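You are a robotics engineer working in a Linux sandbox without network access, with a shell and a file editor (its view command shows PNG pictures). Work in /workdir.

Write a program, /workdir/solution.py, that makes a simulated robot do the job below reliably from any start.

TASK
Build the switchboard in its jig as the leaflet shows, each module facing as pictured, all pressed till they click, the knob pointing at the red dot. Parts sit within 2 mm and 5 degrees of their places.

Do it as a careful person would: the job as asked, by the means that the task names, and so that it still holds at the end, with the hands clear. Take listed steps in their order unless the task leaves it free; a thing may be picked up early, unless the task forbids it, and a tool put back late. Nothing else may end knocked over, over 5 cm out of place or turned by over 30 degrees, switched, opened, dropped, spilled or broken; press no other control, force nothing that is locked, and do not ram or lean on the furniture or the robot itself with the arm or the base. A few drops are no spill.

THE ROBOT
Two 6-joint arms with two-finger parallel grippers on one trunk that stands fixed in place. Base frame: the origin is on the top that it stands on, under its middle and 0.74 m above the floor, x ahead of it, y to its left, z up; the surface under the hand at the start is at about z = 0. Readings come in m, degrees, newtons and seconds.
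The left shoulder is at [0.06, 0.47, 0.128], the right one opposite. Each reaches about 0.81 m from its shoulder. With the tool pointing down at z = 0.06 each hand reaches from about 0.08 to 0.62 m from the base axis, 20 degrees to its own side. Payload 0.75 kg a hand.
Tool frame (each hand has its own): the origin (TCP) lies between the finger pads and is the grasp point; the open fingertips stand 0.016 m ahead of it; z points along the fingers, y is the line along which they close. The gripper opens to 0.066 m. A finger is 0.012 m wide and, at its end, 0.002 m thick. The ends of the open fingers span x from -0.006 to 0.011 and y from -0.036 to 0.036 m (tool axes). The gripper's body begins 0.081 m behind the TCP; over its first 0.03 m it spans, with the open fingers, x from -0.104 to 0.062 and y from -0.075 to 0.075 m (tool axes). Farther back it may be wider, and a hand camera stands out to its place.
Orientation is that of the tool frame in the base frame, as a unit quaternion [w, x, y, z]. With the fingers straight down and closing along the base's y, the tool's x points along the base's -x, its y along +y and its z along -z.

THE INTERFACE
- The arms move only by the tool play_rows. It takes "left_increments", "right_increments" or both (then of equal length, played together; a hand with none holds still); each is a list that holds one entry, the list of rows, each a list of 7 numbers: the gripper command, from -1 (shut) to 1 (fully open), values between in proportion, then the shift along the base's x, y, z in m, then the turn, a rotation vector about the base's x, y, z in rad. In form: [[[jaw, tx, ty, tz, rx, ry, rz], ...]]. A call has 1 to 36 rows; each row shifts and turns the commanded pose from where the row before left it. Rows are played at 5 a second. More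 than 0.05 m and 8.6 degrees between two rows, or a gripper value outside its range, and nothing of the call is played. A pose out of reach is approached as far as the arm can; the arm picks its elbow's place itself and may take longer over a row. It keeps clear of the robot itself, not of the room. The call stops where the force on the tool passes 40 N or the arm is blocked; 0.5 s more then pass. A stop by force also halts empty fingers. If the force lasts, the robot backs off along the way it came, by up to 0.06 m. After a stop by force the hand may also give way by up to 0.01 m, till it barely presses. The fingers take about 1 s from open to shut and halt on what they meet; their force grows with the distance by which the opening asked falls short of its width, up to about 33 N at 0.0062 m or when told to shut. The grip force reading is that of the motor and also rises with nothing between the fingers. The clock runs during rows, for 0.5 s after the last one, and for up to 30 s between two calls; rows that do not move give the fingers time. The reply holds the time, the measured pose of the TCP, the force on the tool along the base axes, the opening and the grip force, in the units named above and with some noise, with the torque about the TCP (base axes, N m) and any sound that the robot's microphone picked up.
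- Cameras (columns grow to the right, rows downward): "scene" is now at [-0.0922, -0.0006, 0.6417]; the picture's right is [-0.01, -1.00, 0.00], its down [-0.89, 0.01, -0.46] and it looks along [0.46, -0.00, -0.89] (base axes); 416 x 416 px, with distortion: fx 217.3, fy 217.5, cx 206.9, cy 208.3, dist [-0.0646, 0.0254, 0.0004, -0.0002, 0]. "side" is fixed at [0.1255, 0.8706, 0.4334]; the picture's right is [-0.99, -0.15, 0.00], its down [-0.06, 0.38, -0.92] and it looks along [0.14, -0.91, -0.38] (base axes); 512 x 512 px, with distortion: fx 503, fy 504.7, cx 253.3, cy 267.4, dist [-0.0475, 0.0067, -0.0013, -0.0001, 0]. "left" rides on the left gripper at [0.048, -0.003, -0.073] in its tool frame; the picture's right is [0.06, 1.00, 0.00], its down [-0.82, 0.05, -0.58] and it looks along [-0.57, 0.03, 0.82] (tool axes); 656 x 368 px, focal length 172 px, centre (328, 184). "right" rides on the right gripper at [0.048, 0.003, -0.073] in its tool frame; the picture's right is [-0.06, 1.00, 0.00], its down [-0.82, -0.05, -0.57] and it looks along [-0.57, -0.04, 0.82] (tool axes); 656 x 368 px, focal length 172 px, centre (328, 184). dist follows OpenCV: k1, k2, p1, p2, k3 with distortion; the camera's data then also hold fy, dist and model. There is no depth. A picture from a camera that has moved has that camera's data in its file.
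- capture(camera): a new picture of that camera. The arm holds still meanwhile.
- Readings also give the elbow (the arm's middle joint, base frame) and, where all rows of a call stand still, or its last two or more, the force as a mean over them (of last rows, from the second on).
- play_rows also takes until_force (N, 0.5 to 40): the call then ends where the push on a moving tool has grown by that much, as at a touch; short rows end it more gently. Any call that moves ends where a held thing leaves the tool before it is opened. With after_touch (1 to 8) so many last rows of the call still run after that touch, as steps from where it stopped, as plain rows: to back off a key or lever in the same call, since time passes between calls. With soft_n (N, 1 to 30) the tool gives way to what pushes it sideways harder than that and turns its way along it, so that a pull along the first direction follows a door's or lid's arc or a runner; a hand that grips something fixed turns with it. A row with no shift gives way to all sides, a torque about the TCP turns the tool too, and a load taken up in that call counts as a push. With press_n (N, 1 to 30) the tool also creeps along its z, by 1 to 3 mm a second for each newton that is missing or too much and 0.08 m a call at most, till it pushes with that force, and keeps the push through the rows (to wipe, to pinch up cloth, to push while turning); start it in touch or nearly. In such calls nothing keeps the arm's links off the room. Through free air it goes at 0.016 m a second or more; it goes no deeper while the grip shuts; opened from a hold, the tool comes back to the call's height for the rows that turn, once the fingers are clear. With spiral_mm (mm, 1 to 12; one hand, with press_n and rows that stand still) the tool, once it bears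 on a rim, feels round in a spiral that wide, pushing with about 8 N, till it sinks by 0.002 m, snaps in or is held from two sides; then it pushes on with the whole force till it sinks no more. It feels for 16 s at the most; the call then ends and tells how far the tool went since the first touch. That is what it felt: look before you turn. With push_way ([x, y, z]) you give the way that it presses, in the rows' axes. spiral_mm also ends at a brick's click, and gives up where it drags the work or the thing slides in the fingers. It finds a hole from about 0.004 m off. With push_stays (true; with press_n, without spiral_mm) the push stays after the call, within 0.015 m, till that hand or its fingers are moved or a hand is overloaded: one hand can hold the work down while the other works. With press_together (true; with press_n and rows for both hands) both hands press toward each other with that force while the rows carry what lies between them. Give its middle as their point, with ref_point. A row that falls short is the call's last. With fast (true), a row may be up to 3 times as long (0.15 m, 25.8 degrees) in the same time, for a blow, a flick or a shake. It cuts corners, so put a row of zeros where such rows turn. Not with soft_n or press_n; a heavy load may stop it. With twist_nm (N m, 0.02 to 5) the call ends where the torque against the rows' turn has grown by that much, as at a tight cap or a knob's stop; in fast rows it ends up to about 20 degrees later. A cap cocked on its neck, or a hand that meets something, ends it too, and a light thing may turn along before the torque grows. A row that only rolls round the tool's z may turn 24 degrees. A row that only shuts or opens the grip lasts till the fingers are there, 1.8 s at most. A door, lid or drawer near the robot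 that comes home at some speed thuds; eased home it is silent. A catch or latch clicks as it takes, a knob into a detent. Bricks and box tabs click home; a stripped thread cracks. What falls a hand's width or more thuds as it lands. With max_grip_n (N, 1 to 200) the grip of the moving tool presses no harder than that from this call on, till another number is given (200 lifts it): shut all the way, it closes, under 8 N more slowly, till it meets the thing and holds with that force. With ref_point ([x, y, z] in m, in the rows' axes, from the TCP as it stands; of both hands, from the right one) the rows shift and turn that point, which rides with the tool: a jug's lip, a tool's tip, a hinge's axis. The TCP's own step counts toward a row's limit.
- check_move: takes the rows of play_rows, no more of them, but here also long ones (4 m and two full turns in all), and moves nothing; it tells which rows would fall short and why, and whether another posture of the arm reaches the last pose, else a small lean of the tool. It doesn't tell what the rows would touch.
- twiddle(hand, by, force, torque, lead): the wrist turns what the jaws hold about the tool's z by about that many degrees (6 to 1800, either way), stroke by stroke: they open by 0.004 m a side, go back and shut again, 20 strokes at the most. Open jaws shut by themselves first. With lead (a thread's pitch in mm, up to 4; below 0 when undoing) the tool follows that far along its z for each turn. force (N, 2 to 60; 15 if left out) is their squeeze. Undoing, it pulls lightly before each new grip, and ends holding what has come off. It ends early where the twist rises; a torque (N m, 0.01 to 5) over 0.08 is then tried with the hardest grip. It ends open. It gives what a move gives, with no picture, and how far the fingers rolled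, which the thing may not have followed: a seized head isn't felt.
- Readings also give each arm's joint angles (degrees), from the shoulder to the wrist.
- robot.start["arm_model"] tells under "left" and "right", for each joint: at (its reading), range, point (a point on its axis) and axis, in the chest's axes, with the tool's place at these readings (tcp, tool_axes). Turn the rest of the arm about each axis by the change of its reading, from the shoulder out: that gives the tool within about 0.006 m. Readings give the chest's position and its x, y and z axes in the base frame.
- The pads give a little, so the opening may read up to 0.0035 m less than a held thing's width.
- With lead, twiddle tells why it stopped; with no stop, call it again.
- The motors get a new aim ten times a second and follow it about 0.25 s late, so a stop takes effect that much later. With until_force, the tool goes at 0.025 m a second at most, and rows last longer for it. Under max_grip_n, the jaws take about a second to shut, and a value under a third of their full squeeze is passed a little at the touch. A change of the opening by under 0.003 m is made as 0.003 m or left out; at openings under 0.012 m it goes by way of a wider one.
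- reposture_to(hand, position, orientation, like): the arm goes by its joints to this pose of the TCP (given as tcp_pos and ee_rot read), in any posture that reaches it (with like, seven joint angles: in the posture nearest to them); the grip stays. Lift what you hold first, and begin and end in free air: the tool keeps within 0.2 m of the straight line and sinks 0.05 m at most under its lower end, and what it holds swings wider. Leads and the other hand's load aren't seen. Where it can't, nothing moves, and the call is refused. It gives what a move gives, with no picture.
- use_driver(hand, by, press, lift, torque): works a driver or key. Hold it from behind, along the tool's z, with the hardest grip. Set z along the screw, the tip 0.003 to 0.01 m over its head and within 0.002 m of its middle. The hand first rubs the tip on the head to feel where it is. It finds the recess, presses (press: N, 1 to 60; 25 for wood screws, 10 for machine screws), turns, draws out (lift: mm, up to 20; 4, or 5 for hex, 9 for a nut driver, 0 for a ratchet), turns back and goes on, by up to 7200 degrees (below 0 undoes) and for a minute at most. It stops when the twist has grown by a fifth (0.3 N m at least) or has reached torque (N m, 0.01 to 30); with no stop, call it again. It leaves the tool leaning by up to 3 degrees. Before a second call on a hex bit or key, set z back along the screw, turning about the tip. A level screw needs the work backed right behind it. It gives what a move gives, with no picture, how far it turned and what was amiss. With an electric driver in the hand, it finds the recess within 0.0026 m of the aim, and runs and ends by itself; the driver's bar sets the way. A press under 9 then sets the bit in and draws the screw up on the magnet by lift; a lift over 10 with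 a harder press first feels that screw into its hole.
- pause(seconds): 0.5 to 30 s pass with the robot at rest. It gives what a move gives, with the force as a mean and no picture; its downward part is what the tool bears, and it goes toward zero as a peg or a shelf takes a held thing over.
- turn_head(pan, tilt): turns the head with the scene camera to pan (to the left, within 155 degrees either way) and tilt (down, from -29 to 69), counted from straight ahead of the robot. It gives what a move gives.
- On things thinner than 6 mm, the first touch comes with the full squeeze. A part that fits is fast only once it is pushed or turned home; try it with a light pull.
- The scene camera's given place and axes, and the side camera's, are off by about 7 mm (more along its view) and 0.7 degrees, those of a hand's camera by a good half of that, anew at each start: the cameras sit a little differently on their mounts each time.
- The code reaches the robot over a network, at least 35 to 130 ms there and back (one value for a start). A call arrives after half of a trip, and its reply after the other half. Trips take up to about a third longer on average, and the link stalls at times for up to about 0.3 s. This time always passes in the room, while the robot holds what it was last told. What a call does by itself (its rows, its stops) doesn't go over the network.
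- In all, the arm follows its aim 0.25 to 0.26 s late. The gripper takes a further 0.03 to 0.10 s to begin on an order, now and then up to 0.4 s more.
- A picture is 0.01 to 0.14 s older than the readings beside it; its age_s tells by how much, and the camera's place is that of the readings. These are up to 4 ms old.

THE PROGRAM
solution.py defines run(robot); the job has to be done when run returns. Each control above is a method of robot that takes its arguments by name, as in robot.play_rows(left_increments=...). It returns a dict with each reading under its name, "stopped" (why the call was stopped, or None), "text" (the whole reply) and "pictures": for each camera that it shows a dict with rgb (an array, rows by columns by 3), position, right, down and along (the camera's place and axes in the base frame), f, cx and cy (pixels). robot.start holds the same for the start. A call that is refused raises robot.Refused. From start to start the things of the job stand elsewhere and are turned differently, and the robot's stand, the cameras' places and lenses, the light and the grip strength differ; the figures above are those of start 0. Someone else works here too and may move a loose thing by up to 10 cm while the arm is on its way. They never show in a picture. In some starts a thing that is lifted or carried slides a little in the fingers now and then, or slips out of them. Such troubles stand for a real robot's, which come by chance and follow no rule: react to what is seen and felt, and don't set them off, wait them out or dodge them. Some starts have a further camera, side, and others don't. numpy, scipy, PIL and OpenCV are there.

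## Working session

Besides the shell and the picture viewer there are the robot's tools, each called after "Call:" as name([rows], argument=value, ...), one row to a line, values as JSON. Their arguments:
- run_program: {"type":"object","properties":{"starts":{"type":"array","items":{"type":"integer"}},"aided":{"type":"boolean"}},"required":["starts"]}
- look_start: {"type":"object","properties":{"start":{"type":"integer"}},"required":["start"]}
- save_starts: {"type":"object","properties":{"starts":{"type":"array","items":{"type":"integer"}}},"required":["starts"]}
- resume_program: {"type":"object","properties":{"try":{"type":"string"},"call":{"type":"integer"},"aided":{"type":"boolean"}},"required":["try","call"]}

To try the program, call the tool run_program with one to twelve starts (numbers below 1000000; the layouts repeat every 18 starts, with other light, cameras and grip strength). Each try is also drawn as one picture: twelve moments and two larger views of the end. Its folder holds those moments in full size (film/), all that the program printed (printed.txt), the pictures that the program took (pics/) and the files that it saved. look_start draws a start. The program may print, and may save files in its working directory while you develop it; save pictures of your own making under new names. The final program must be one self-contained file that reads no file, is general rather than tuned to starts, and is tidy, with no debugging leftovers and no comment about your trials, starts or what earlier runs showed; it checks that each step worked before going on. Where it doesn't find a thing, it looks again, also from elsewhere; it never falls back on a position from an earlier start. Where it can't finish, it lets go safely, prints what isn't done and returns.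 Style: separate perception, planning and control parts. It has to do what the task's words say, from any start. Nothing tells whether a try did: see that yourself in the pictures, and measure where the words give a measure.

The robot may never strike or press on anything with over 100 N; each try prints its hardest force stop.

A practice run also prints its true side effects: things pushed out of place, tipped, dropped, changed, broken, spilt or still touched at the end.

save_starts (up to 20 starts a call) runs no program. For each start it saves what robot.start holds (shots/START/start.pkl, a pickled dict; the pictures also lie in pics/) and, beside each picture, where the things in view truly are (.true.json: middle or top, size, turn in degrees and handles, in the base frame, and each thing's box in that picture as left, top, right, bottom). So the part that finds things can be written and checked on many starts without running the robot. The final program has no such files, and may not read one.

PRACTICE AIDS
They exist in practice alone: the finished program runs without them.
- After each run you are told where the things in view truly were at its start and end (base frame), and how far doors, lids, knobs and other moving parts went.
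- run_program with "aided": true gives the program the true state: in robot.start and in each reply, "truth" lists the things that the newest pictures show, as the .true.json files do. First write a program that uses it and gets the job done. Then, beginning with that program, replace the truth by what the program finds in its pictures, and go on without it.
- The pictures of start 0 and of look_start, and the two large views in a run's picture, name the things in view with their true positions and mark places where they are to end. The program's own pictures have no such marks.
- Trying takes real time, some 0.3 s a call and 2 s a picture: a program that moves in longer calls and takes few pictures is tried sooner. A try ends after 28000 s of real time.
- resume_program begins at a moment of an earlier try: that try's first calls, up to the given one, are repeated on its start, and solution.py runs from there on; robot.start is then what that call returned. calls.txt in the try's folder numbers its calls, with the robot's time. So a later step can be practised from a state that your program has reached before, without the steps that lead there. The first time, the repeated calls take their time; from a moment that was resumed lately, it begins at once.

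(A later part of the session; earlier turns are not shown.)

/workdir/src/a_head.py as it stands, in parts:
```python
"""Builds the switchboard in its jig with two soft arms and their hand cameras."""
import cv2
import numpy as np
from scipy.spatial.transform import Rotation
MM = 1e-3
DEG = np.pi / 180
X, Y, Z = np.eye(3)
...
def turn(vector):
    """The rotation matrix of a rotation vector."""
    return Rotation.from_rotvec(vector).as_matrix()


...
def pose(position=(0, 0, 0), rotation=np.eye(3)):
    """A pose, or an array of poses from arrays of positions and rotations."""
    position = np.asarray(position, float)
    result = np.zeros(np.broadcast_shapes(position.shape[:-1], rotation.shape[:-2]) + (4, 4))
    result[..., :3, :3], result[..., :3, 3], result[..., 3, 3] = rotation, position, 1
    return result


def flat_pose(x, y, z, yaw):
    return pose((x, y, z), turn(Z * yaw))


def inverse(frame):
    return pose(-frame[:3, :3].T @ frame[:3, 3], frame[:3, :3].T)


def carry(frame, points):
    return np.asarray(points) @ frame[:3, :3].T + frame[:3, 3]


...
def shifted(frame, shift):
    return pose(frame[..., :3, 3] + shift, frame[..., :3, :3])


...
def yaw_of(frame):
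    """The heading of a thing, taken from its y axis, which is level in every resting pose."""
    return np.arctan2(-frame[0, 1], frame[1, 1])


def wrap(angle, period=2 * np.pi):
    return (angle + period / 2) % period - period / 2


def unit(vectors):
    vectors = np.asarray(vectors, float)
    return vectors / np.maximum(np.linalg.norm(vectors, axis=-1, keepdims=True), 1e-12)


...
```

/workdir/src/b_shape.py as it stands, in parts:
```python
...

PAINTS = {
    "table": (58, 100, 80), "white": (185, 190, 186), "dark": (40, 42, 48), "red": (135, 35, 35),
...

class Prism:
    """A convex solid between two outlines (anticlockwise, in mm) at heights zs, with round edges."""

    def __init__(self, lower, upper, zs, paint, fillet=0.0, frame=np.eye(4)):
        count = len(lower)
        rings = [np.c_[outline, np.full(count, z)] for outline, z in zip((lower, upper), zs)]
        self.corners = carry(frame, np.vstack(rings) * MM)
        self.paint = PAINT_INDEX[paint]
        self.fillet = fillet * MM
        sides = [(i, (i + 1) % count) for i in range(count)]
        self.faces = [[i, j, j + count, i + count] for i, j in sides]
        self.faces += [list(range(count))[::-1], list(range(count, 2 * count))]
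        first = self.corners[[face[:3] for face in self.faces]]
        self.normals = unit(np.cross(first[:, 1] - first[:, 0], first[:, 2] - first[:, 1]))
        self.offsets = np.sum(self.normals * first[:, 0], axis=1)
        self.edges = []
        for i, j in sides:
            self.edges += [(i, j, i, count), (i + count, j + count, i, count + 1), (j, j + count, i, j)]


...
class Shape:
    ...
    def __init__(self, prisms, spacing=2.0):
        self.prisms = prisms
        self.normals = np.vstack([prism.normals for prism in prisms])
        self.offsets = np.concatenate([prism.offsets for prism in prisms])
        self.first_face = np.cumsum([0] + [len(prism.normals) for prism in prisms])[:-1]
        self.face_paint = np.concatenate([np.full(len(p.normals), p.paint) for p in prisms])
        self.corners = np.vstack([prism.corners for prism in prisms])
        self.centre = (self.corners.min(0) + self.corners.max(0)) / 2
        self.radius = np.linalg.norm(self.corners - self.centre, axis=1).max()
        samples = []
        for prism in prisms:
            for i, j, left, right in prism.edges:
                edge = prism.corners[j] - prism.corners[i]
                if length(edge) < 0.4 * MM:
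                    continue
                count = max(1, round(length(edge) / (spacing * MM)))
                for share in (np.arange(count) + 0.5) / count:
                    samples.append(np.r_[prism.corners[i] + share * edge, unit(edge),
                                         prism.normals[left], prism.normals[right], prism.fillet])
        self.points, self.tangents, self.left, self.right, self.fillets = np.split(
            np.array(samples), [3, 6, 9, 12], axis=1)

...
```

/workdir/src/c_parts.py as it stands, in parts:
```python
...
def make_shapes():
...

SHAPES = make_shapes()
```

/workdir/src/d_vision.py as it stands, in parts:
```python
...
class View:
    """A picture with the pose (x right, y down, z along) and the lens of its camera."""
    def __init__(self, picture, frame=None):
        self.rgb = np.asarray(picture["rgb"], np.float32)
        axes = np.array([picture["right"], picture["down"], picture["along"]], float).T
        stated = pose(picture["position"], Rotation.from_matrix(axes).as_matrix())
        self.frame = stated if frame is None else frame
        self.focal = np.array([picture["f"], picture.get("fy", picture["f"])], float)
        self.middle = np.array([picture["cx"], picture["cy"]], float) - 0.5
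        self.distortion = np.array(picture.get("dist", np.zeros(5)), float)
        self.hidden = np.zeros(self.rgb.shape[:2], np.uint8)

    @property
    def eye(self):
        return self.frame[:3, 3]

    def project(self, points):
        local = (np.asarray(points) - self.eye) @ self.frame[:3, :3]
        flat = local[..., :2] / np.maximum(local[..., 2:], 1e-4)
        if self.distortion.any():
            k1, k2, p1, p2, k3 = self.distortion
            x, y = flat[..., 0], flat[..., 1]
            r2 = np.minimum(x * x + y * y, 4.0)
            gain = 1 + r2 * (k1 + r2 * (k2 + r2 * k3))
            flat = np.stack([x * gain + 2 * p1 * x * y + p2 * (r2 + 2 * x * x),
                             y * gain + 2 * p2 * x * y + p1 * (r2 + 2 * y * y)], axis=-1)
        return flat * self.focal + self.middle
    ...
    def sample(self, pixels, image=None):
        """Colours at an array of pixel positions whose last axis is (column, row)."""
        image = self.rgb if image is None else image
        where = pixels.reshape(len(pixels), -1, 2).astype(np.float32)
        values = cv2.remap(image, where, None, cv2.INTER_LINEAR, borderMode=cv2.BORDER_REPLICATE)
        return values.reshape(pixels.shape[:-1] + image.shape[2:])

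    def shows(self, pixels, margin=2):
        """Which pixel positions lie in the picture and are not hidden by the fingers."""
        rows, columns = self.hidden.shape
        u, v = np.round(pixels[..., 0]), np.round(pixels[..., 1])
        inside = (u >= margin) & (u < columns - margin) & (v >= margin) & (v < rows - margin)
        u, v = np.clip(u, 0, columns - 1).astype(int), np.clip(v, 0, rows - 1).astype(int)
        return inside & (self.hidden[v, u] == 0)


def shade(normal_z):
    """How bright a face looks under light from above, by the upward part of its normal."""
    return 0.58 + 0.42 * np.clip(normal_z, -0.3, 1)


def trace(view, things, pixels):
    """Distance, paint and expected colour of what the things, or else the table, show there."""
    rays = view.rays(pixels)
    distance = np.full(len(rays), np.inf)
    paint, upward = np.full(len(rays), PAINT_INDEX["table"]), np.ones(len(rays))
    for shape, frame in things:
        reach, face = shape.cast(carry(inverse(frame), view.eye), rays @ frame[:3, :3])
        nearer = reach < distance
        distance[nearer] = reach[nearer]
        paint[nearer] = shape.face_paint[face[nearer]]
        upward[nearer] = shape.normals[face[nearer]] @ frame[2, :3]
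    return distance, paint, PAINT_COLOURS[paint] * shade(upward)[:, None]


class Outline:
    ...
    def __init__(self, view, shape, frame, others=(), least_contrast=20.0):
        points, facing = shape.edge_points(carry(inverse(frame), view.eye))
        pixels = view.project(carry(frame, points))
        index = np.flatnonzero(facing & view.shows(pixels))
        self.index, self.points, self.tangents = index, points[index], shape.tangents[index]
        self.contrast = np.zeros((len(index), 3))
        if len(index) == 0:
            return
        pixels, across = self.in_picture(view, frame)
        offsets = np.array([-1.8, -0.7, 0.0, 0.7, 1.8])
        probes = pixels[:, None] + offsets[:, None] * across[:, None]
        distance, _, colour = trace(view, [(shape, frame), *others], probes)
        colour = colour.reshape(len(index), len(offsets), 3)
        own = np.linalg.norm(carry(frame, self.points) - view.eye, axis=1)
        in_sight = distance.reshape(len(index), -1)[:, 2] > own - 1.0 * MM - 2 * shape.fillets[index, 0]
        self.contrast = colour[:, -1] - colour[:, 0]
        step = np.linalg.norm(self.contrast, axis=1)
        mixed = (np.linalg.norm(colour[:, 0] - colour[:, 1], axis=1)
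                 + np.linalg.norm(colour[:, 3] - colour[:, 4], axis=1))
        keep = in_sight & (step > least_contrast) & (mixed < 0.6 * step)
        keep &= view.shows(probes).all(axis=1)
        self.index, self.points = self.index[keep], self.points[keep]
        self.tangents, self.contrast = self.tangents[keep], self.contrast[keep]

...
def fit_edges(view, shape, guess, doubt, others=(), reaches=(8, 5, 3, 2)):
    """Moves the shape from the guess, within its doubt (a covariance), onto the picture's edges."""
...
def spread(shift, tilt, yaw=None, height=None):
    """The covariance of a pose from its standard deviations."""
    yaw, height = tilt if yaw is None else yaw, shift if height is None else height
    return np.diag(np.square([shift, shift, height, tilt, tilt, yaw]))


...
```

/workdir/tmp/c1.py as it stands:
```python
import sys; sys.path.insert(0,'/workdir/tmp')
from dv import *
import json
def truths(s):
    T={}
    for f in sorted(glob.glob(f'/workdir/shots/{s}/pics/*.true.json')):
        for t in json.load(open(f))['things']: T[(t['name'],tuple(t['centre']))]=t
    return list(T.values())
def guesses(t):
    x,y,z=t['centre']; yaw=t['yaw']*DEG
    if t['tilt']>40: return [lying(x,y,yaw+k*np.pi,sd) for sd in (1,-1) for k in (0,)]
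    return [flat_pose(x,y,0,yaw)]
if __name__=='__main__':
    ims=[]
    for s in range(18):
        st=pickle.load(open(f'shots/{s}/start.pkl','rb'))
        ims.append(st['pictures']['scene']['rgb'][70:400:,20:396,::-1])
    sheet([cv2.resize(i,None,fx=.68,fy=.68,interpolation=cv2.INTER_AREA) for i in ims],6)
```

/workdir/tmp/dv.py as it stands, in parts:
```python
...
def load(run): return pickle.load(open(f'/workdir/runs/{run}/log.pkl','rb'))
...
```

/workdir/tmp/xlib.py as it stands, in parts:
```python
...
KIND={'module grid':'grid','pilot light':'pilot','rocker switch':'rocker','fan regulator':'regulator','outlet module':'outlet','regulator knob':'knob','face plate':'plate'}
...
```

```bash
cd /workdir; python3 - <<'E'
s=open('src/d_vision.py').read()
s=s.replace('''def trace(view, things, pixels):
    """Distance, paint and expected colour of what the things, or else the table, show there."""
    rays = view.rays(pixels)
    distance = np.full(len(rays), np.inf)
    paint, upward = np.full(len(rays), PAINT_INDEX["table"]), np.ones(len(rays))
    for shape, frame in things:
        reach, face = shape.cast(carry(inverse(frame), view.eye), rays @ frame[:3, :3])
        nearer = reach < distance
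        distance[nearer] = reach[nearer]
        paint[nearer] = shape.face_paint[face[nearer]]
        upward[nearer] = shape.normals[face[nearer]] @ frame[2, :3]
    return distance, paint, PAINT_COLOURS[paint] * shade(upward)[:, None]
''','''def trace(eye, rays, things):
    """Distance, paint and upward part of the normal of what the rays meet; a miss is the table."""
    distance = np.full(len(rays), np.inf)
    paint, upward = np.full(len(rays), TABLE), np.ones(len(rays))
    for shape, frame in things:
        reach, face = shape.cast(carry(inverse(frame), eye), rays @ frame[:3, :3])
        nearer = reach < distance
        distance[nearer] = reach[nearer]
        paint[nearer] = shape.face_paint[face[nearer]]
        upward[nearer] = shape.normals[face[nearer]] @ frame[2, :3]
    return distance, paint, upward
''')
s=s.replace('''        distance, _, colour = trace(view, [(shape, frame), *others], probes)
        colour = colour.reshape(len(index), len(offsets), 3)
''','''        distance, paint, upward = trace(view.eye, view.rays(probes), [(shape, frame), *others])
        colour = (PAINT_COLOURS[paint] * shade(upward)[:, None]).reshape(len(index), len(offsets), 3)
''')
s=s.replace('''        self.hidden = np.zeros(self.rgb.shape[:2], np.uint8)

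    @property
    def eye(self):
        return self.frame[:3, 3]
''','''        self.hidden = np.zeros(self.rgb.shape[:2], np.uint8)
        self.eye = self.frame[:3, 3]

    @cached_property
    def tints(self):
        """Red and blue against green, and brightness, as logarithms relative to the green table."""
        image = np.log(cv2.GaussianBlur(self.rgb, (0, 0), 0.6) + 8)
        hue, brightness = image[..., [0, 2]] - image[..., [1]], image.mean(axis=2)
        table_hue = TABLE_HUE
        for tolerance in (0.22, 0.15):
            table = (np.linalg.norm(hue - table_hue, axis=2) < tolerance) & (self.hidden == 0) & (brightness > 3.3)
            table_hue = np.median(hue[table], axis=0) if table.any() else table_hue
        usual = np.median(brightness[table] if table.any() else brightness)
        total, weight = (cv2.GaussianBlur(np.float32(table * layer), (0, 0), 15) for layer in (brightness, 1))
        return np.float32(np.dstack([hue - table_hue, brightness - (total + 0.02 * usual) / (weight + 0.02)]))
''')
s=s.replace('''    def shows(self, pixels, margin=2):''','''    def tints_at(self, points):
        """The tints seen at an array of points, and which of the points are in sight."""
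        pixels = self.project(points)
        return self.sample(pixels, self.tints), self.shows(pixels)

    def shows(self, pixels, margin=2):''')
open('src/d_vision.py','w').write(s)
s=open('src/a_head.py').read()
s=s.replace('import cv2\n','from functools import cached_property\n\nimport cv2\n')
open('src/a_head.py','w').write(s)
s=open('src/b_shape.py').read()
old=s[s.index('PAINTS = {'):s.index('class Prism')]
new='''# A paint's colour; its tint (see View.tints) facing up and in shade; how far these tints stray.
PAINTS = {
    "table": ((58, 100, 80), (0.04, 0.01, -0.05), (0.04, 0.01, -0.05), (0.14, 0.06, 0.30)),
    "white": ((185, 190, 186), (0.40, 0.13, 1.00), (0.35, 0.10, 0.50), (0.10, 0.06, 0.30)),
    "dark": ((40, 42, 48), (0.34, 0.18, -0.50), (0.22, 0.08, -1.20), (0.13, 0.08, 0.30)),
    "red": ((135, 35, 35), (1.60, 0.10, -0.10), (1.50, 0.03, -0.70), (0.35, 0.15, 0.45)),
    "grey": ((108, 116, 126), (0.36, 0.20, 0.30), (0.10, 0.11, -0.80), (0.08, 0.05, 0.30)),
    "cream": ((200, 192, 150), (0.48, -0.06, 0.70), (0.32, -0.20, -0.40), (0.08, 0.06, 0.25)),
    "wood": ((140, 108, 62), (0.64, -0.24, 0.15), (0.73, -0.55, -0.50), (0.10, 0.14, 0.30)),
    "blue": ((42, 68, 120), (0.18, 0.47, 0.05), (0.30, 0.35, -0.80), (0.14, 0.10, 0.30)),
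    "finger": ((12, 13, 13), (0.30, 0.10, -1.30), (0.30, 0.10, -1.30), (0.20, 0.10, 0.40)),
}
PAINT_INDEX = {name: index for index, name in enumerate(PAINTS)}
PAINT_COLOURS, LIT_TINTS, SHADED_TINTS, TINT_SPREADS = (np.array(column) for column in zip(*PAINTS.values()))
TABLE, TABLE_HUE = PAINT_INDEX["table"], np.array([-0.48, -0.17])


'''
s=s.replace(old,new)
s=s.replace('''        self.centre = (self.corners.min(0) + self.corners.max(0)) / 2
''','''        self.centre, self.half = (self.corners.min(0) + self.corners.max(0)) / 2, np.ptp(self.corners, axis=0) / 2
''')
open('src/b_shape.py','w').write(s)
s=open('src/c_parts.py').read()
s=s.replace('''SHAPES = make_shapes()
''','''SHAPES = make_shapes()
NARROW_KINDS, WIDE_KINDS = ("rocker", "pilot"), ("outlet", "regulator")
MODULE_KINDS = NARROW_KINDS + WIDE_KINDS
RESTS = {"upright": np.eye(3), "left side": turn(Y * 85 * DEG), "right side": turn(Y * -85 * DEG),
         "near end": turn(X * 85 * DEG), "far end": turn(X * -85 * DEG), "face down": turn(Y * np.pi)}


def resting(kind, rest, places, yaws):
    """The poses of a part that rests with its middle over the given places (x, y, z of its support)."""
    shape, rotation = SHAPES[kind], RESTS[rest]
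    lift = np.r_[-(rotation @ shape.centre)[:2], -(shape.corners @ rotation[2]).min()]
    return pose(places, turn(np.multiply.outer(yaws, Z))) @ pose(lift, rotation)


def rest_of(frame):
    """The name of the resting pose that is nearest to a pose."""
    return max(RESTS, key=lambda rest: RESTS[rest][2] @ frame[2, :3])


def lookalikes(kind):
    """The kinds, each with a turn about z, that share their outline with a kind."""
    if kind in WIDE_KINDS:
        return [(other, quarter * np.pi / 2) for other in WIDE_KINDS for quarter in range(4)]
    if kind in NARROW_KINDS:
        return [("pilot", 0), ("rocker", 0), ("rocker", np.pi)]
    return [(kind, 0), (kind, np.pi)] if kind == "grid" else [(kind, 0)]
''')
open('src/c_parts.py','w').write(s)
E
cat > src/e_search.py <<'E'
# ======================================================================================
# Perception: searching a picture for things by their paints
# ======================================================================================

LEAFLET_WIDTH, LEAFLET_SHEET, LEAFLET_LEAN = 0.42, 0.29, 20 * DEG


class Part:
    """A thing on the bench: its kind, its pose and how well its last picture bore them out."""

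    def __init__(self, kind, frame, score=0.0):
        self.kind, self.frame, self.score = kind, frame, score
        self.fitted = False

    @property
    def shape(self):
        return SHAPES[self.kind]

    @property
    def middle(self):
        return carry(self.frame, self.shape.centre)

    @property
    def solid(self):
        return self.shape, self.frame


def likeness(tints, paint, lit=True):
    """From 0 to 1, how well tints suit a paint; paint and lit may be arrays like the tints."""
    expected = np.where(np.asarray(lit)[..., None], LIT_TINTS[paint], SHADED_TINTS[paint])
    return 1 / (1 + (np.sum(((tints - expected) / TINT_SPREADS[paint]) ** 2, axis=-1) / 5) ** 2)


def lattice(low, high, cell, height):
    """Points on a level plane, rows along x and columns along y."""
    xs, ys = (np.arange(a, b, cell) for a, b in zip(low, high))
    return np.stack(np.broadcast_arrays(xs[:, None], ys, height), axis=-1)


def sweep(view, kind, frames, reach, cell):
    """Slides a kind from each of these poses by up to reach in x and y; the best fits come first."""
    shape = SHAPES[kind]
    corners = np.array([carry(frame, shape.corners) for frame in frames]).reshape(-1, 3)
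    height = np.percentile(corners[:, 2], 70)
    cast = view.eye + (corners - view.eye) * (height - view.eye[2]) / np.minimum(corners[:, 2:] - view.eye[2], -0.02)
    steps, rim = int(reach / cell) + 1, 3
    pad = (steps + rim) * cell
    points = lattice(cast.min(0)[:2] - pad, cast.max(0)[:2] + pad, cell, height)
    tints, seen = view.tints_at(points)
    inner = points[steps:-steps, steps:-steps]
    rays = unit(inner.reshape(-1, 3) - view.eye)
    layers, found = {}, []
    not_table = np.float32(seen * (1 - likeness(tints, TABLE)))
    for frame in frames:
        _, paint, upward = (a.reshape(inner.shape[:2]) for a in trace(view.eye, rays, [(shape, frame)]))
        covered = np.uint8(paint != TABLE)
        around = cv2.dilate(covered, np.ones((2 * rim + 1,) * 2)) - cv2.dilate(covered, np.ones((3, 3)))
        score = -0.5 * cv2.matchTemplate(not_table, np.float32(around), cv2.TM_CCORR)
        code = (2 * paint + (upward > 0.6)) * covered
        for key in np.unique(code[code > 0]):
            if key not in layers:
                layers[key] = np.float32(seen * (2 * likeness(tints, key // 2, key % 2 == 1) - 0.8))
            score += cv2.matchTemplate(layers[key], np.float32(code == key), cv2.TM_CCORR)
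        best = np.unravel_index(score.argmax(), score.shape)
        found.append(Part(kind, shifted(frame, np.r_[np.subtract(best, steps) * cell, 0]), score[best] * cell ** 2))
    return sorted(found, key=lambda part: -part.score)


def paint_score(view, part, others=()):
    """The pixels that bear a part out less those against it, and how many it should cover."""
    corners = view.project(carry(part.frame, part.shape.corners))
    low, high = np.clip([corners.min(0), corners.max(0) + 1], 0, view.hidden.shape[::-1]).astype(int)
    stride = 1 + int(np.prod(high - low) > 20000)
    pixels = np.stack(np.meshgrid(*(np.arange(a, b, stride) for a, b in zip(low, high))), axis=-1).reshape(-1, 2)
    pixels = pixels[view.shows(pixels)]
    if len(pixels) == 0:
        return 0.0, 0
    rays = view.rays(pixels)
    distance, paint, upward = trace(view.eye, rays, [part.solid])
    own = distance < trace(view.eye, rays, others)[0]
    tints, paint = view.tints[pixels[own, 1], pixels[own, 0]], paint[own]
    match = np.maximum(likeness(tints, paint, upward[own] > 0.6), 0.9 * likeness(tints, paint, upward[own] <= 0.6))
    return float(np.sum(2 * match - 1)) * stride ** 2, int(own.sum()) * stride ** 2


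def read_marks(view, part, others=(), loyalty=0.0):
    """Of the part's lookalikes, the one whose marks the view shows, and its lead in pixels."""
    options = [Part(kind, part.frame @ flat_pose(0, 0, 0, angle)) for kind, angle in lookalikes(part.kind)]
    for option in options:
        same = option.kind == part.kind and np.allclose(option.frame, part.frame)
        option.score = paint_score(view, option, others)[0] + loyalty * same
    options.sort(key=lambda option: -option.score)
    return options[0], options[0].score - options[1].score if len(options) > 1 else np.inf


def recognise(view, kinds, place, reach, others=(), rests=("upright", "left side")):
    """The part of one of these kinds that is best seen within reach of a place, or None."""
    guesses = []
    for kind in kinds:
        big = SHAPES[kind].radius > 0.05
        yaws = np.arange(0, 360, 4 if big else 15) * DEG
        for rest in rests if kind in MODULE_KINDS else ["upright"]:
            alike = 4 if kind == "outlet" and rest == "upright" else 2 if rest == "upright" and kind != "knob" else 1
            frames = resting(kind, rest, place, yaws[:len(yaws) // alike + 1])
            guesses += sweep(view, kind, frames, reach, (4 if big else 2.5 if kind != "knob" else 1.2) * MM)[:2]
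    best = None
    for guess in sorted(guesses, key=lambda part: -part.score)[:4]:
        doubt = spread(4 * MM, 2 * DEG, 10 * DEG, 3 * MM)
        for reaches in ((6, 4, 3), (4, 3, 2)):
            guess = read_marks(view, guess, others)[0]
            fit = fit_edges(view, guess.shape, guess.frame, doubt, others, reaches)
            guess.frame = fit.frame
        guess.score, area = paint_score(view, guess, others)
        if fit.agreement > 0.55 and guess.score > 0.15 * area > 0 and (best is None or guess.score > best.score):
            best = guess
    return best


def find_large(view, kind, middle, reach):
    """The jig, grid or plate in a view from afar, standing on the table, or None."""
    rough = sweep(view, kind, resting(kind, "upright", middle, np.arange(0, 180, 4) * DEG), reach, 5 * MM)[0]
    yaws = yaw_of(rough.frame) + np.arange(-6, 7, 1.5) * DEG
    near = sweep(view, kind, resting(kind, "upright", rough.frame[:3, 3], yaws), 0.03, 2.5 * MM)[0]
    fit = fit_edges(view, near.shape, near.frame, spread(5 * MM, 0.3 * DEG, 3 * DEG, 0.5 * MM), reaches=(3, 2, 2))
    near.frame = flat_pose(*fit.frame[:2, 3], 0, yaw_of(fit.frame))
    return near if fit.agreement > 0.6 and near.score > 0 else None


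def find_leaflet(view, jig):
    """The pose of the foot of the leaflet, y pointing away from the jig, which it faces; or None."""
    along = np.linspace(-0.2, 0.2, 15)
    sheet = np.r_[[(x, 0, 0.012) for x in along], [(x, 0, z) for x in (-0.203, 0.203) for z in (0.03, 0.06, 0.1)]]
    table = [(x, -0.012, 0) for x in along] + [(x, y, 0) for x in (-0.224, 0.224) for y in (0, 0.01, 0.02)]
    points = np.r_[sheet @ turn(X * -LEAFLET_LEAN).T, table]
    shifts = lattice((-0.3, 0.08), (0.3, 0.5), 8 * MM, 0).reshape(-1, 1, 3)
    best, foot = 0.55, None
    for side in (0, np.pi):
        front = jig @ flat_pose(0, 0, 0, side)
        for yaw in np.arange(-18, 19, 3) * DEG:
            tints, seen = view.tints_at(carry(front, points @ turn(Z * yaw).T + shifts))
            green = likeness(tints, TABLE)
            paper = (1 - green) * np.clip(0.6 + tints[..., 2], 0, 1)
            score = (np.mean((seen * paper)[:, :len(sheet)], axis=1) * np.mean((seen * green)[:, len(sheet):], axis=1))
            if score.max() > best:
                best, foot = score.max(), front @ flat_pose(*shifts[score.argmax(), 0], yaw)
    return foot


class TopView:
    """A view laid out on the table: where it is bare, and where small things stand."""

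    CELL, LOW, HIGH = 4 * MM, (-0.2, -0.7), (0.7, 0.7)

    def __init__(self, view):
        self.points = lattice(self.LOW, self.HIGH, self.CELL, 0.012)
        tints, self.seen = view.tints_at(self.points)
        self.bare = np.float32(self.seen * likeness(tints, TABLE))
        self.white = np.float32(likeness(tints, PAINT_INDEX["white"]))

    def _mean(self, layer, weight, inner, outer):
        count = int(outer / self.CELL)
        distance = np.hypot(*np.mgrid[-count:count + 1, -count:count + 1]) * self.CELL
        kernel = np.float32((distance >= inner) & (distance <= outer))
        weight = np.float32(weight)
        return cv2.filter2D(layer * weight, -1, kernel) / (cv2.filter2D(weight, -1, kernel) + 0.1 * kernel.sum())

    def table_places(self, spacing):
        """Evenly spaced places that lie well within the table."""
        closed = cv2.morphologyEx(np.uint8(self.bare > 0.4), cv2.MORPH_CLOSE, np.ones((19, 19)))
        inside = cv2.erode(closed, np.ones((25, 25)), borderValue=0) > 0
        step = round(spacing / self.CELL)
        return self.points[::step, ::step][inside[::step, ::step]] * (1, 1, 0)

    def specks(self, explained):
        """Places of small things on the table that nothing known explains, the clearest first."""
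        open_ground = self.seen & ~explained(self.points)
        around = self._mean(self.bare, open_ground, 0.036, 0.048)
        score = self._mean(1 - self.bare + self.white, open_ground, 0, 0.012) + around - 1
        score *= open_ground * (around > 0.5)
        peaks = np.argwhere((score == cv2.dilate(score, np.ones((15, 15)))) & (score > 0.3))
        return [self.points[i, j] * (1, 1, 0) for i, j in sorted(peaks, key=lambda peak: -score[tuple(peak)])]
E
cat > tmp/c4.py <<'E'
import sys,time; sys.path.insert(0,'/workdir/tmp')
from c1 import *
ims=[]
for s in range(18):
    st=pickle.load(open(f'shots/{s}/start.pkl','rb')); v=View(st['pictures']['scene']); T=truths(s); t0=time.time()
    jig=find_large(v,'jig',(.28,0,0),.3); leaf=find_leaflet(v,jig.frame); t1=time.time()
    big={k:find_large(v,k,(.25,0,0),.55) for k in ('grid','plate')}; t2=time.time()
    msg=f'{s} jig {jig.frame[:2,3].round(3)} {jig.score*1e4:.0f}'
    for t in T:
        k=KIND.get(t['name'],'leaf')
        if k in big: msg+=f" {k} "+(f"{(big[k].frame[:2,3]-t['centre'][:2])*1000} {wrap(yaw_of(big[k].frame)/DEG-t['yaw'],180):.1f} {big[k].score*1e4:.0f}" if big[k] else 'None')
        if k=='leaf' and leaf is not None: msg+=f" leaf {(inverse(flat_pose(*t['centre'][:2],0,t['yaw']*DEG))@leaf)[:2,3]*1000} {yaw_of(leaf)/DEG-t['yaw']:.1f}"
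    if leaf is None: msg+=' NO LEAF'
    def explained(P):
        m=np.zeros(P.shape[:2],bool)
        for p in [jig]+[b for b in big.values() if b]: m|=(np.abs(carry(inverse(p.frame),P)[...,:2])<p.shape.half[:2]+.008).all(-1)
        if leaf is not None: l=carry(inverse(leaf),P); m|=(abs(l[...,0])<.23)&(l[...,1]>-.01)
        for c,r in (((0,0),.06),((.06,.47),.115),((.06,-.47),.115)): m|=np.hypot(P[...,0]-c[0],P[...,1]-c[1])<r
        return m
    tv=TopView(v); S=tv.specks(explained)
    small=[t for t in T if KIND.get(t['name']) in MODULE_KINDS+('knob',)]
    lab=''
    for p in S:
        d=[np.hypot(*(p[:2]-t['centre'][:2])) for t in small]; i=int(np.argmin(d)); lab+=f" {KIND[small[i]['name']][:2]}{d[i]*1000:.0f}" if d[i]<.035 else f' X({p[0]:.2f},{p[1]:.2f})'
    print(msg,f'{t1-t0:.1f} {t2-t1:.1f} {time.time()-t2:.1f}'); print('    ',lab,len(tv.table_places(.04)))
E
time python3 tmp/c4.py 2>&1 | sed 's/  */ /g'
```

```text
0 jig [ 0.34 -0.03] 256 grid [ 1.51 -4.68] -0.6 79 plate [-0.17 -6.58] 0.1 101 leaf [ 41.79 -98.82] 1.7 1.2 0.6 0.0
 re5 ou6 pi6 ro5 ro5 ro7 X(0.63,0.22) X(0.57,0.12) X(0.57,0.26) X(0.70,0.19) X(0.38,-0.68) X(0.69,0.36) X(0.51,-0.24) X(0.32,-0.68) X(-0.18,0.17) 341
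1 jig [ 0.3 0.02] 261 grid [ 11.84 5.93] 0.7 92 plate [ 16.49 3.94] 0.7 106 leaf [ -2.45 -67.73] -0.8 1.2 0.7 0.0
 ro4 ro17 re19 ro21 ou19 pi16 X(0.54,0.05) X(0.54,0.12) X(0.54,-0.01) X(0.53,0.22) X(0.55,-0.09) X(0.06,0.00) X(0.55,-0.16) X(0.63,0.28) X(-0.07,0.66) X(0.70,-0.40) X(0.06,0.59) X(0.69,0.30) X(-0.04,0.54) X(-0.20,0.40) X(0.14,0.56) kn7 X(0.70,-0.22) 333
2 jig [ 0.24 0.07] 237 grid [-1.29 -3.82] -0.2 80 plate [-3.74 -2.81] -0.1 110 leaf [ -6.77 -92.29] -3.6 1.3 0.7 0.0
 ou6 ro7 ro7 re9 X(0.61,0.25) X(0.43,0.20) X(0.70,0.40) X(0.70,0.61) X(0.62,0.44) X(0.42,0.08) X(0.63,0.33) X(0.20,0.70) ro10 X(0.64,0.70) kn10 X(0.38,0.70) X(0.52,0.70) X(0.45,0.70) X(0.49,0.70) X(0.34,0.70) X(0.25,0.70) X(0.11,0.61) X(-0.11,0.52) X(-0.12,0.42) X(0.70,-0.40) X(0.70,-0.48) X(0.16,-0.62) X(-0.05,0.53) X(-0.11,-0.42) X(0.34,-0.58) 322
3 jig [ 0.33 -0.09] 251 grid [-3.32 -5.72] -0.0 83 plate [-6.67 -9.45] -0.8 92 leaf [ 10.54 -96.38] 1.8 1.3 0.7 0.0
 ro7 ou16 re21 pi14 ro21 ro4 X(0.51,-0.28) X(0.51,-0.20) X(0.70,0.22) X(0.62,0.20) X(0.70,0.16) X(0.52,-0.14) kn30 X(-0.20,0.32) 310
4 jig [ 0.34 0.03] 266 grid [-0.92 2.65] -0.1 83 plate [-7.83 0.94] 0.2 105 leaf [ 30.48 -103.66] 4.3 1.2 0.7 0.0
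 re4 ro1 pi16 ou13 ro15 ro8 X(0.56,-0.09) X(0.53,0.28) X(-0.20,0.39) X(0.62,-0.25) X(0.54,-0.27) X(0.20,0.64) kn18 X(-0.20,0.52) X(0.56,-0.15) X(-0.20,0.26) X(0.14,0.60) 306
5 jig [ 0.29 0.07] 235 grid [ 2.28 -1.28] 0.2 77 plate [-1.72 -2.86] -0.7 106 leaf [ 2.55 -100.43] 1.7 1.2 0.7 0.0
 ou6 ro6 ro14 re13 pi14 ro11 X(-0.07,0.70) X(0.04,0.70) X(0.26,0.70) X(0.34,0.70) X(0.40,0.70) X(0.58,0.70) X(0.50,0.70) X(0.64,0.70) X(0.51,0.27) X(-0.20,0.42) X(0.17,-0.66) X(0.21,-0.70) X(-0.20,0.55) X(0.70,0.66) X(0.36,0.12) X(-0.05,0.53) X(0.08,0.60) X(0.29,-0.70) X(0.51,0.16) kn8 331
6 jig [ 0.3 0.01] 223 grid [ 8.94 -3.94] -0.6 83 plate [12.3 -5.63] -0.6 98 leaf [ 8.55 -77.72] -0.3 1.1 0.6 0.0
 ro4 ro18 ou28 re22 pi11 ro20 X(0.47,-0.17) X(0.64,0.21) X(0.64,0.38) X(0.51,0.10) X(0.50,0.03) X(0.70,0.22) X(0.70,-0.29) X(0.70,0.44) X(0.70,-0.41) X(0.52,0.18) X(-0.04,0.53) X(-0.12,-0.16) 293
7 jig [ 0.3 -0.08] 270 grid [ 4.04 2.18] 0.9 81 plate [ 6.47 7.44] 0.1 107 leaf [ -1.62 -71.99] 0.3 1.2 0.6 0.0
 ro9 ro12 ro12 re10 ou13 X(0.50,-0.16) X(0.50,-0.22) pi19 X(0.51,0.02) X(0.51,-0.06) X(0.58,0.14) X(0.57,0.27) X(0.62,0.24) X(0.49,-0.36) X(0.70,0.37) kn15 X(-0.11,-0.44) X(-0.20,0.14) 304
8 jig [ 0.23 -0.07] 258 grid [-11.25 8.74] 0.4 81 plate [-17.04 4.02] -0.1 113 leaf [ -9.61 -107.87] 1.2 1.2 0.7 0.0
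 ou13 ro18 re21 pi8 ro15 ro23 X(0.45,-0.25) X(0.44,-0.17) X(0.44,-0.10) X(0.56,-0.32) X(0.01,-0.36) X(0.44,-0.03) X(0.56,0.20) X(0.10,-0.61) X(0.43,0.04) X(0.08,-0.36) X(-0.12,0.43) X(-0.12,-0.41) kn31 X(-0.17,-0.14) 257
9 jig [ 0.34 0.01] 222 grid [-1.34 -7.94] 0.1 71 plate [ -8.22 -14.56] 0.6 91 NO LEAF 1.3 0.6 0.0
 ou5 ro14 pi4 re14 ro11 ro13 X(0.70,0.40) X(0.02,0.36) X(0.09,0.36) X(0.70,0.50) X(0.52,0.24) X(0.00,0.62) X(0.52,0.12) X(0.53,-0.21) X(0.13,-0.59) X(0.34,-0.63) X(0.64,0.34) kn11 324
10 jig [ 0.34 0.02] 227 grid [-3.48 0.74] 0.8 67 plate [-9.66 0.14] 0.6 83 leaf [ -11.3 -101.25] 1.6 1.2 0.7 0.0
 ro9 ou13 re6 ro8 ro9 pi9 X(0.52,0.16) X(0.52,-0.22) X(0.52,0.29) X(0.16,-0.70) X(0.39,-0.62) X(0.52,-0.15) X(0.56,0.26) X(-0.20,0.41) X(0.63,0.40) X(-0.12,-0.43) X(-0.20,0.09) X(-0.20,0.36) X(-0.06,0.64) 339
11 jig [ 0.29 0.02] 233 grid [ 4.1 4.59] -0.2 58 plate [ 5.96 6.5 ] -0.0 90 leaf [ -3.7 -81.87] -1.1 1.1 0.6 0.0
 ro9 ou21 pi12 re7 ro6 X(0.63,0.20) X(0.46,-0.04) X(-0.20,0.53) X(-0.20,0.41) X(-0.20,0.46) X(0.46,0.04) X(0.46,0.16) X(0.54,0.28) X(-0.20,0.26) X(-0.08,0.66) X(0.16,-0.70) X(-0.12,0.44) X(-0.12,0.54) X(-0.11,-0.43) X(0.64,-0.62) X(0.07,0.59) X(-0.05,0.54) X(0.30,-0.62) X(0.30,-0.70) 342
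12 jig [ 0.29 -0.02] 264 grid [ 3.33 14.39] -0.7 89 plate [ 6.29 11.28] -0.3 108 leaf [-13.69 -89.27] -3.1 1.3 0.7 0.0
 ro20 pi19 re8 ro12 ro7 ou23 X(0.52,0.10) X(0.52,0.02) X(0.52,-0.06) X(0.52,-0.11) X(0.61,0.37) X(0.00,0.06) X(0.63,0.25) X(0.68,0.26) X(-0.20,0.41) X(0.02,-0.36) kn12 X(0.52,-0.20) X(-0.20,0.46) X(0.14,0.56) X(-0.20,0.19) X(-0.03,0.55) X(0.17,-0.69) X(0.29,-0.66) 344
13 jig [ 0.34 -0.07] 240 grid [-1.46 2.52] 0.4 81 plate [-2.6 6.58] 0.6 100 leaf [ -3.08 -83.86] 1.8 1.3 0.7 0.0
 ro5 ro3 ou10 re18 pi6 ro16 X(0.53,-0.36) X(0.52,-0.17) X(0.65,-0.70) X(0.58,-0.70) X(0.50,0.01) X(0.66,0.14) X(0.52,-0.29) X(0.60,-0.40) X(0.51,-0.05) X(0.59,0.18) X(0.51,-0.70) X(0.17,-0.70) X(-0.20,0.37) X(-0.20,0.31) X(-0.20,0.47) X(-0.19,0.52) X(0.12,-0.58) X(0.70,0.24) X(0.70,0.47) 316
14 jig [ 0.16 -0.01] 204 grid [-4.95 18.83] 0.3 68 plate [ 2.27 17.25] 0.1 95 1.2 0.7 0.0
 re15 ou15 ro12 ro10 ro10 X(-0.20,-0.24) pi17 X(0.03,-0.35) X(0.55,0.08) X(0.05,0.04) X(0.55,-0.04) X(0.54,0.02) X(0.55,0.20) X(-0.05,0.04) X(0.10,-0.36) kn7 X(0.40,0.64) X(0.53,-0.26) X(-0.12,-0.42) X(-0.11,-0.51) X(0.55,-0.18) X(0.16,0.70) X(0.56,0.37) X(0.49,0.62) 333
15 jig [ 0.35 -0.09] 246 grid [ 9.1 -1.58] -0.1 83 plate [11.61 -1.69] 0.0 113 leaf [ 1.73 -87.05] -1.6 1.3 0.6 0.0
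 ro3 ro21 re20 ou13 ro12 pi15 X(0.68,0.11) X(0.60,0.16) kn6 X(0.06,0.00) X(0.70,0.47) X(0.70,-0.42) X(0.14,-0.69) 333
16 jig [ 0.26 0.02] 235 grid [16.91 -2.46] 0.4 69 plate [16.54 -0.68] 0.7 98 leaf [ 3.05 -72.38] 2.5 1.3 0.6 0.0
 ro33 ro14 pi23 re25 ro34 X(0.57,0.40) ou32 X(0.46,-0.05) X(0.66,-0.24) X(0.06,-0.01) X(0.70,-0.08) X(-0.10,0.64) X(0.20,-0.70) X(-0.08,-0.44) X(-0.08,0.52) X(0.66,-0.08) X(-0.09,0.43) X(0.16,-0.65) X(0.65,-0.30) X(0.70,-0.32) X(0.68,-0.14) X(0.45,0.06) 301
17 jig [ 0.34 0.08] 254 grid [ 0.66 7.59] 0.0 78 plate [ 0.29 6.23] 0.1 99 leaf [ -8.06 -92.14] -1.0 1.2 0.7 0.0
 re8 ro6 ou9 ro13 ro12 pi17 X(0.70,0.16) X(0.51,0.14) X(0.50,0.07) X(0.49,0.02) X(0.48,-0.03) X(0.48,-0.08) X(0.46,-0.16) X(0.60,0.52) X(-0.20,0.64) X(-0.19,0.43) X(-0.20,0.56) X(0.64,0.41) X(0.70,0.43) X(0.60,0.70) X(-0.20,0.30) X(-0.20,0.13) X(0.68,0.70) X(0.70,0.64) X(0.22,-0.62) X(0.51,0.70) X(-0.19,0.38) 313
real	0m35.625s
user	0m46.600s
sys	0m2.444s
```

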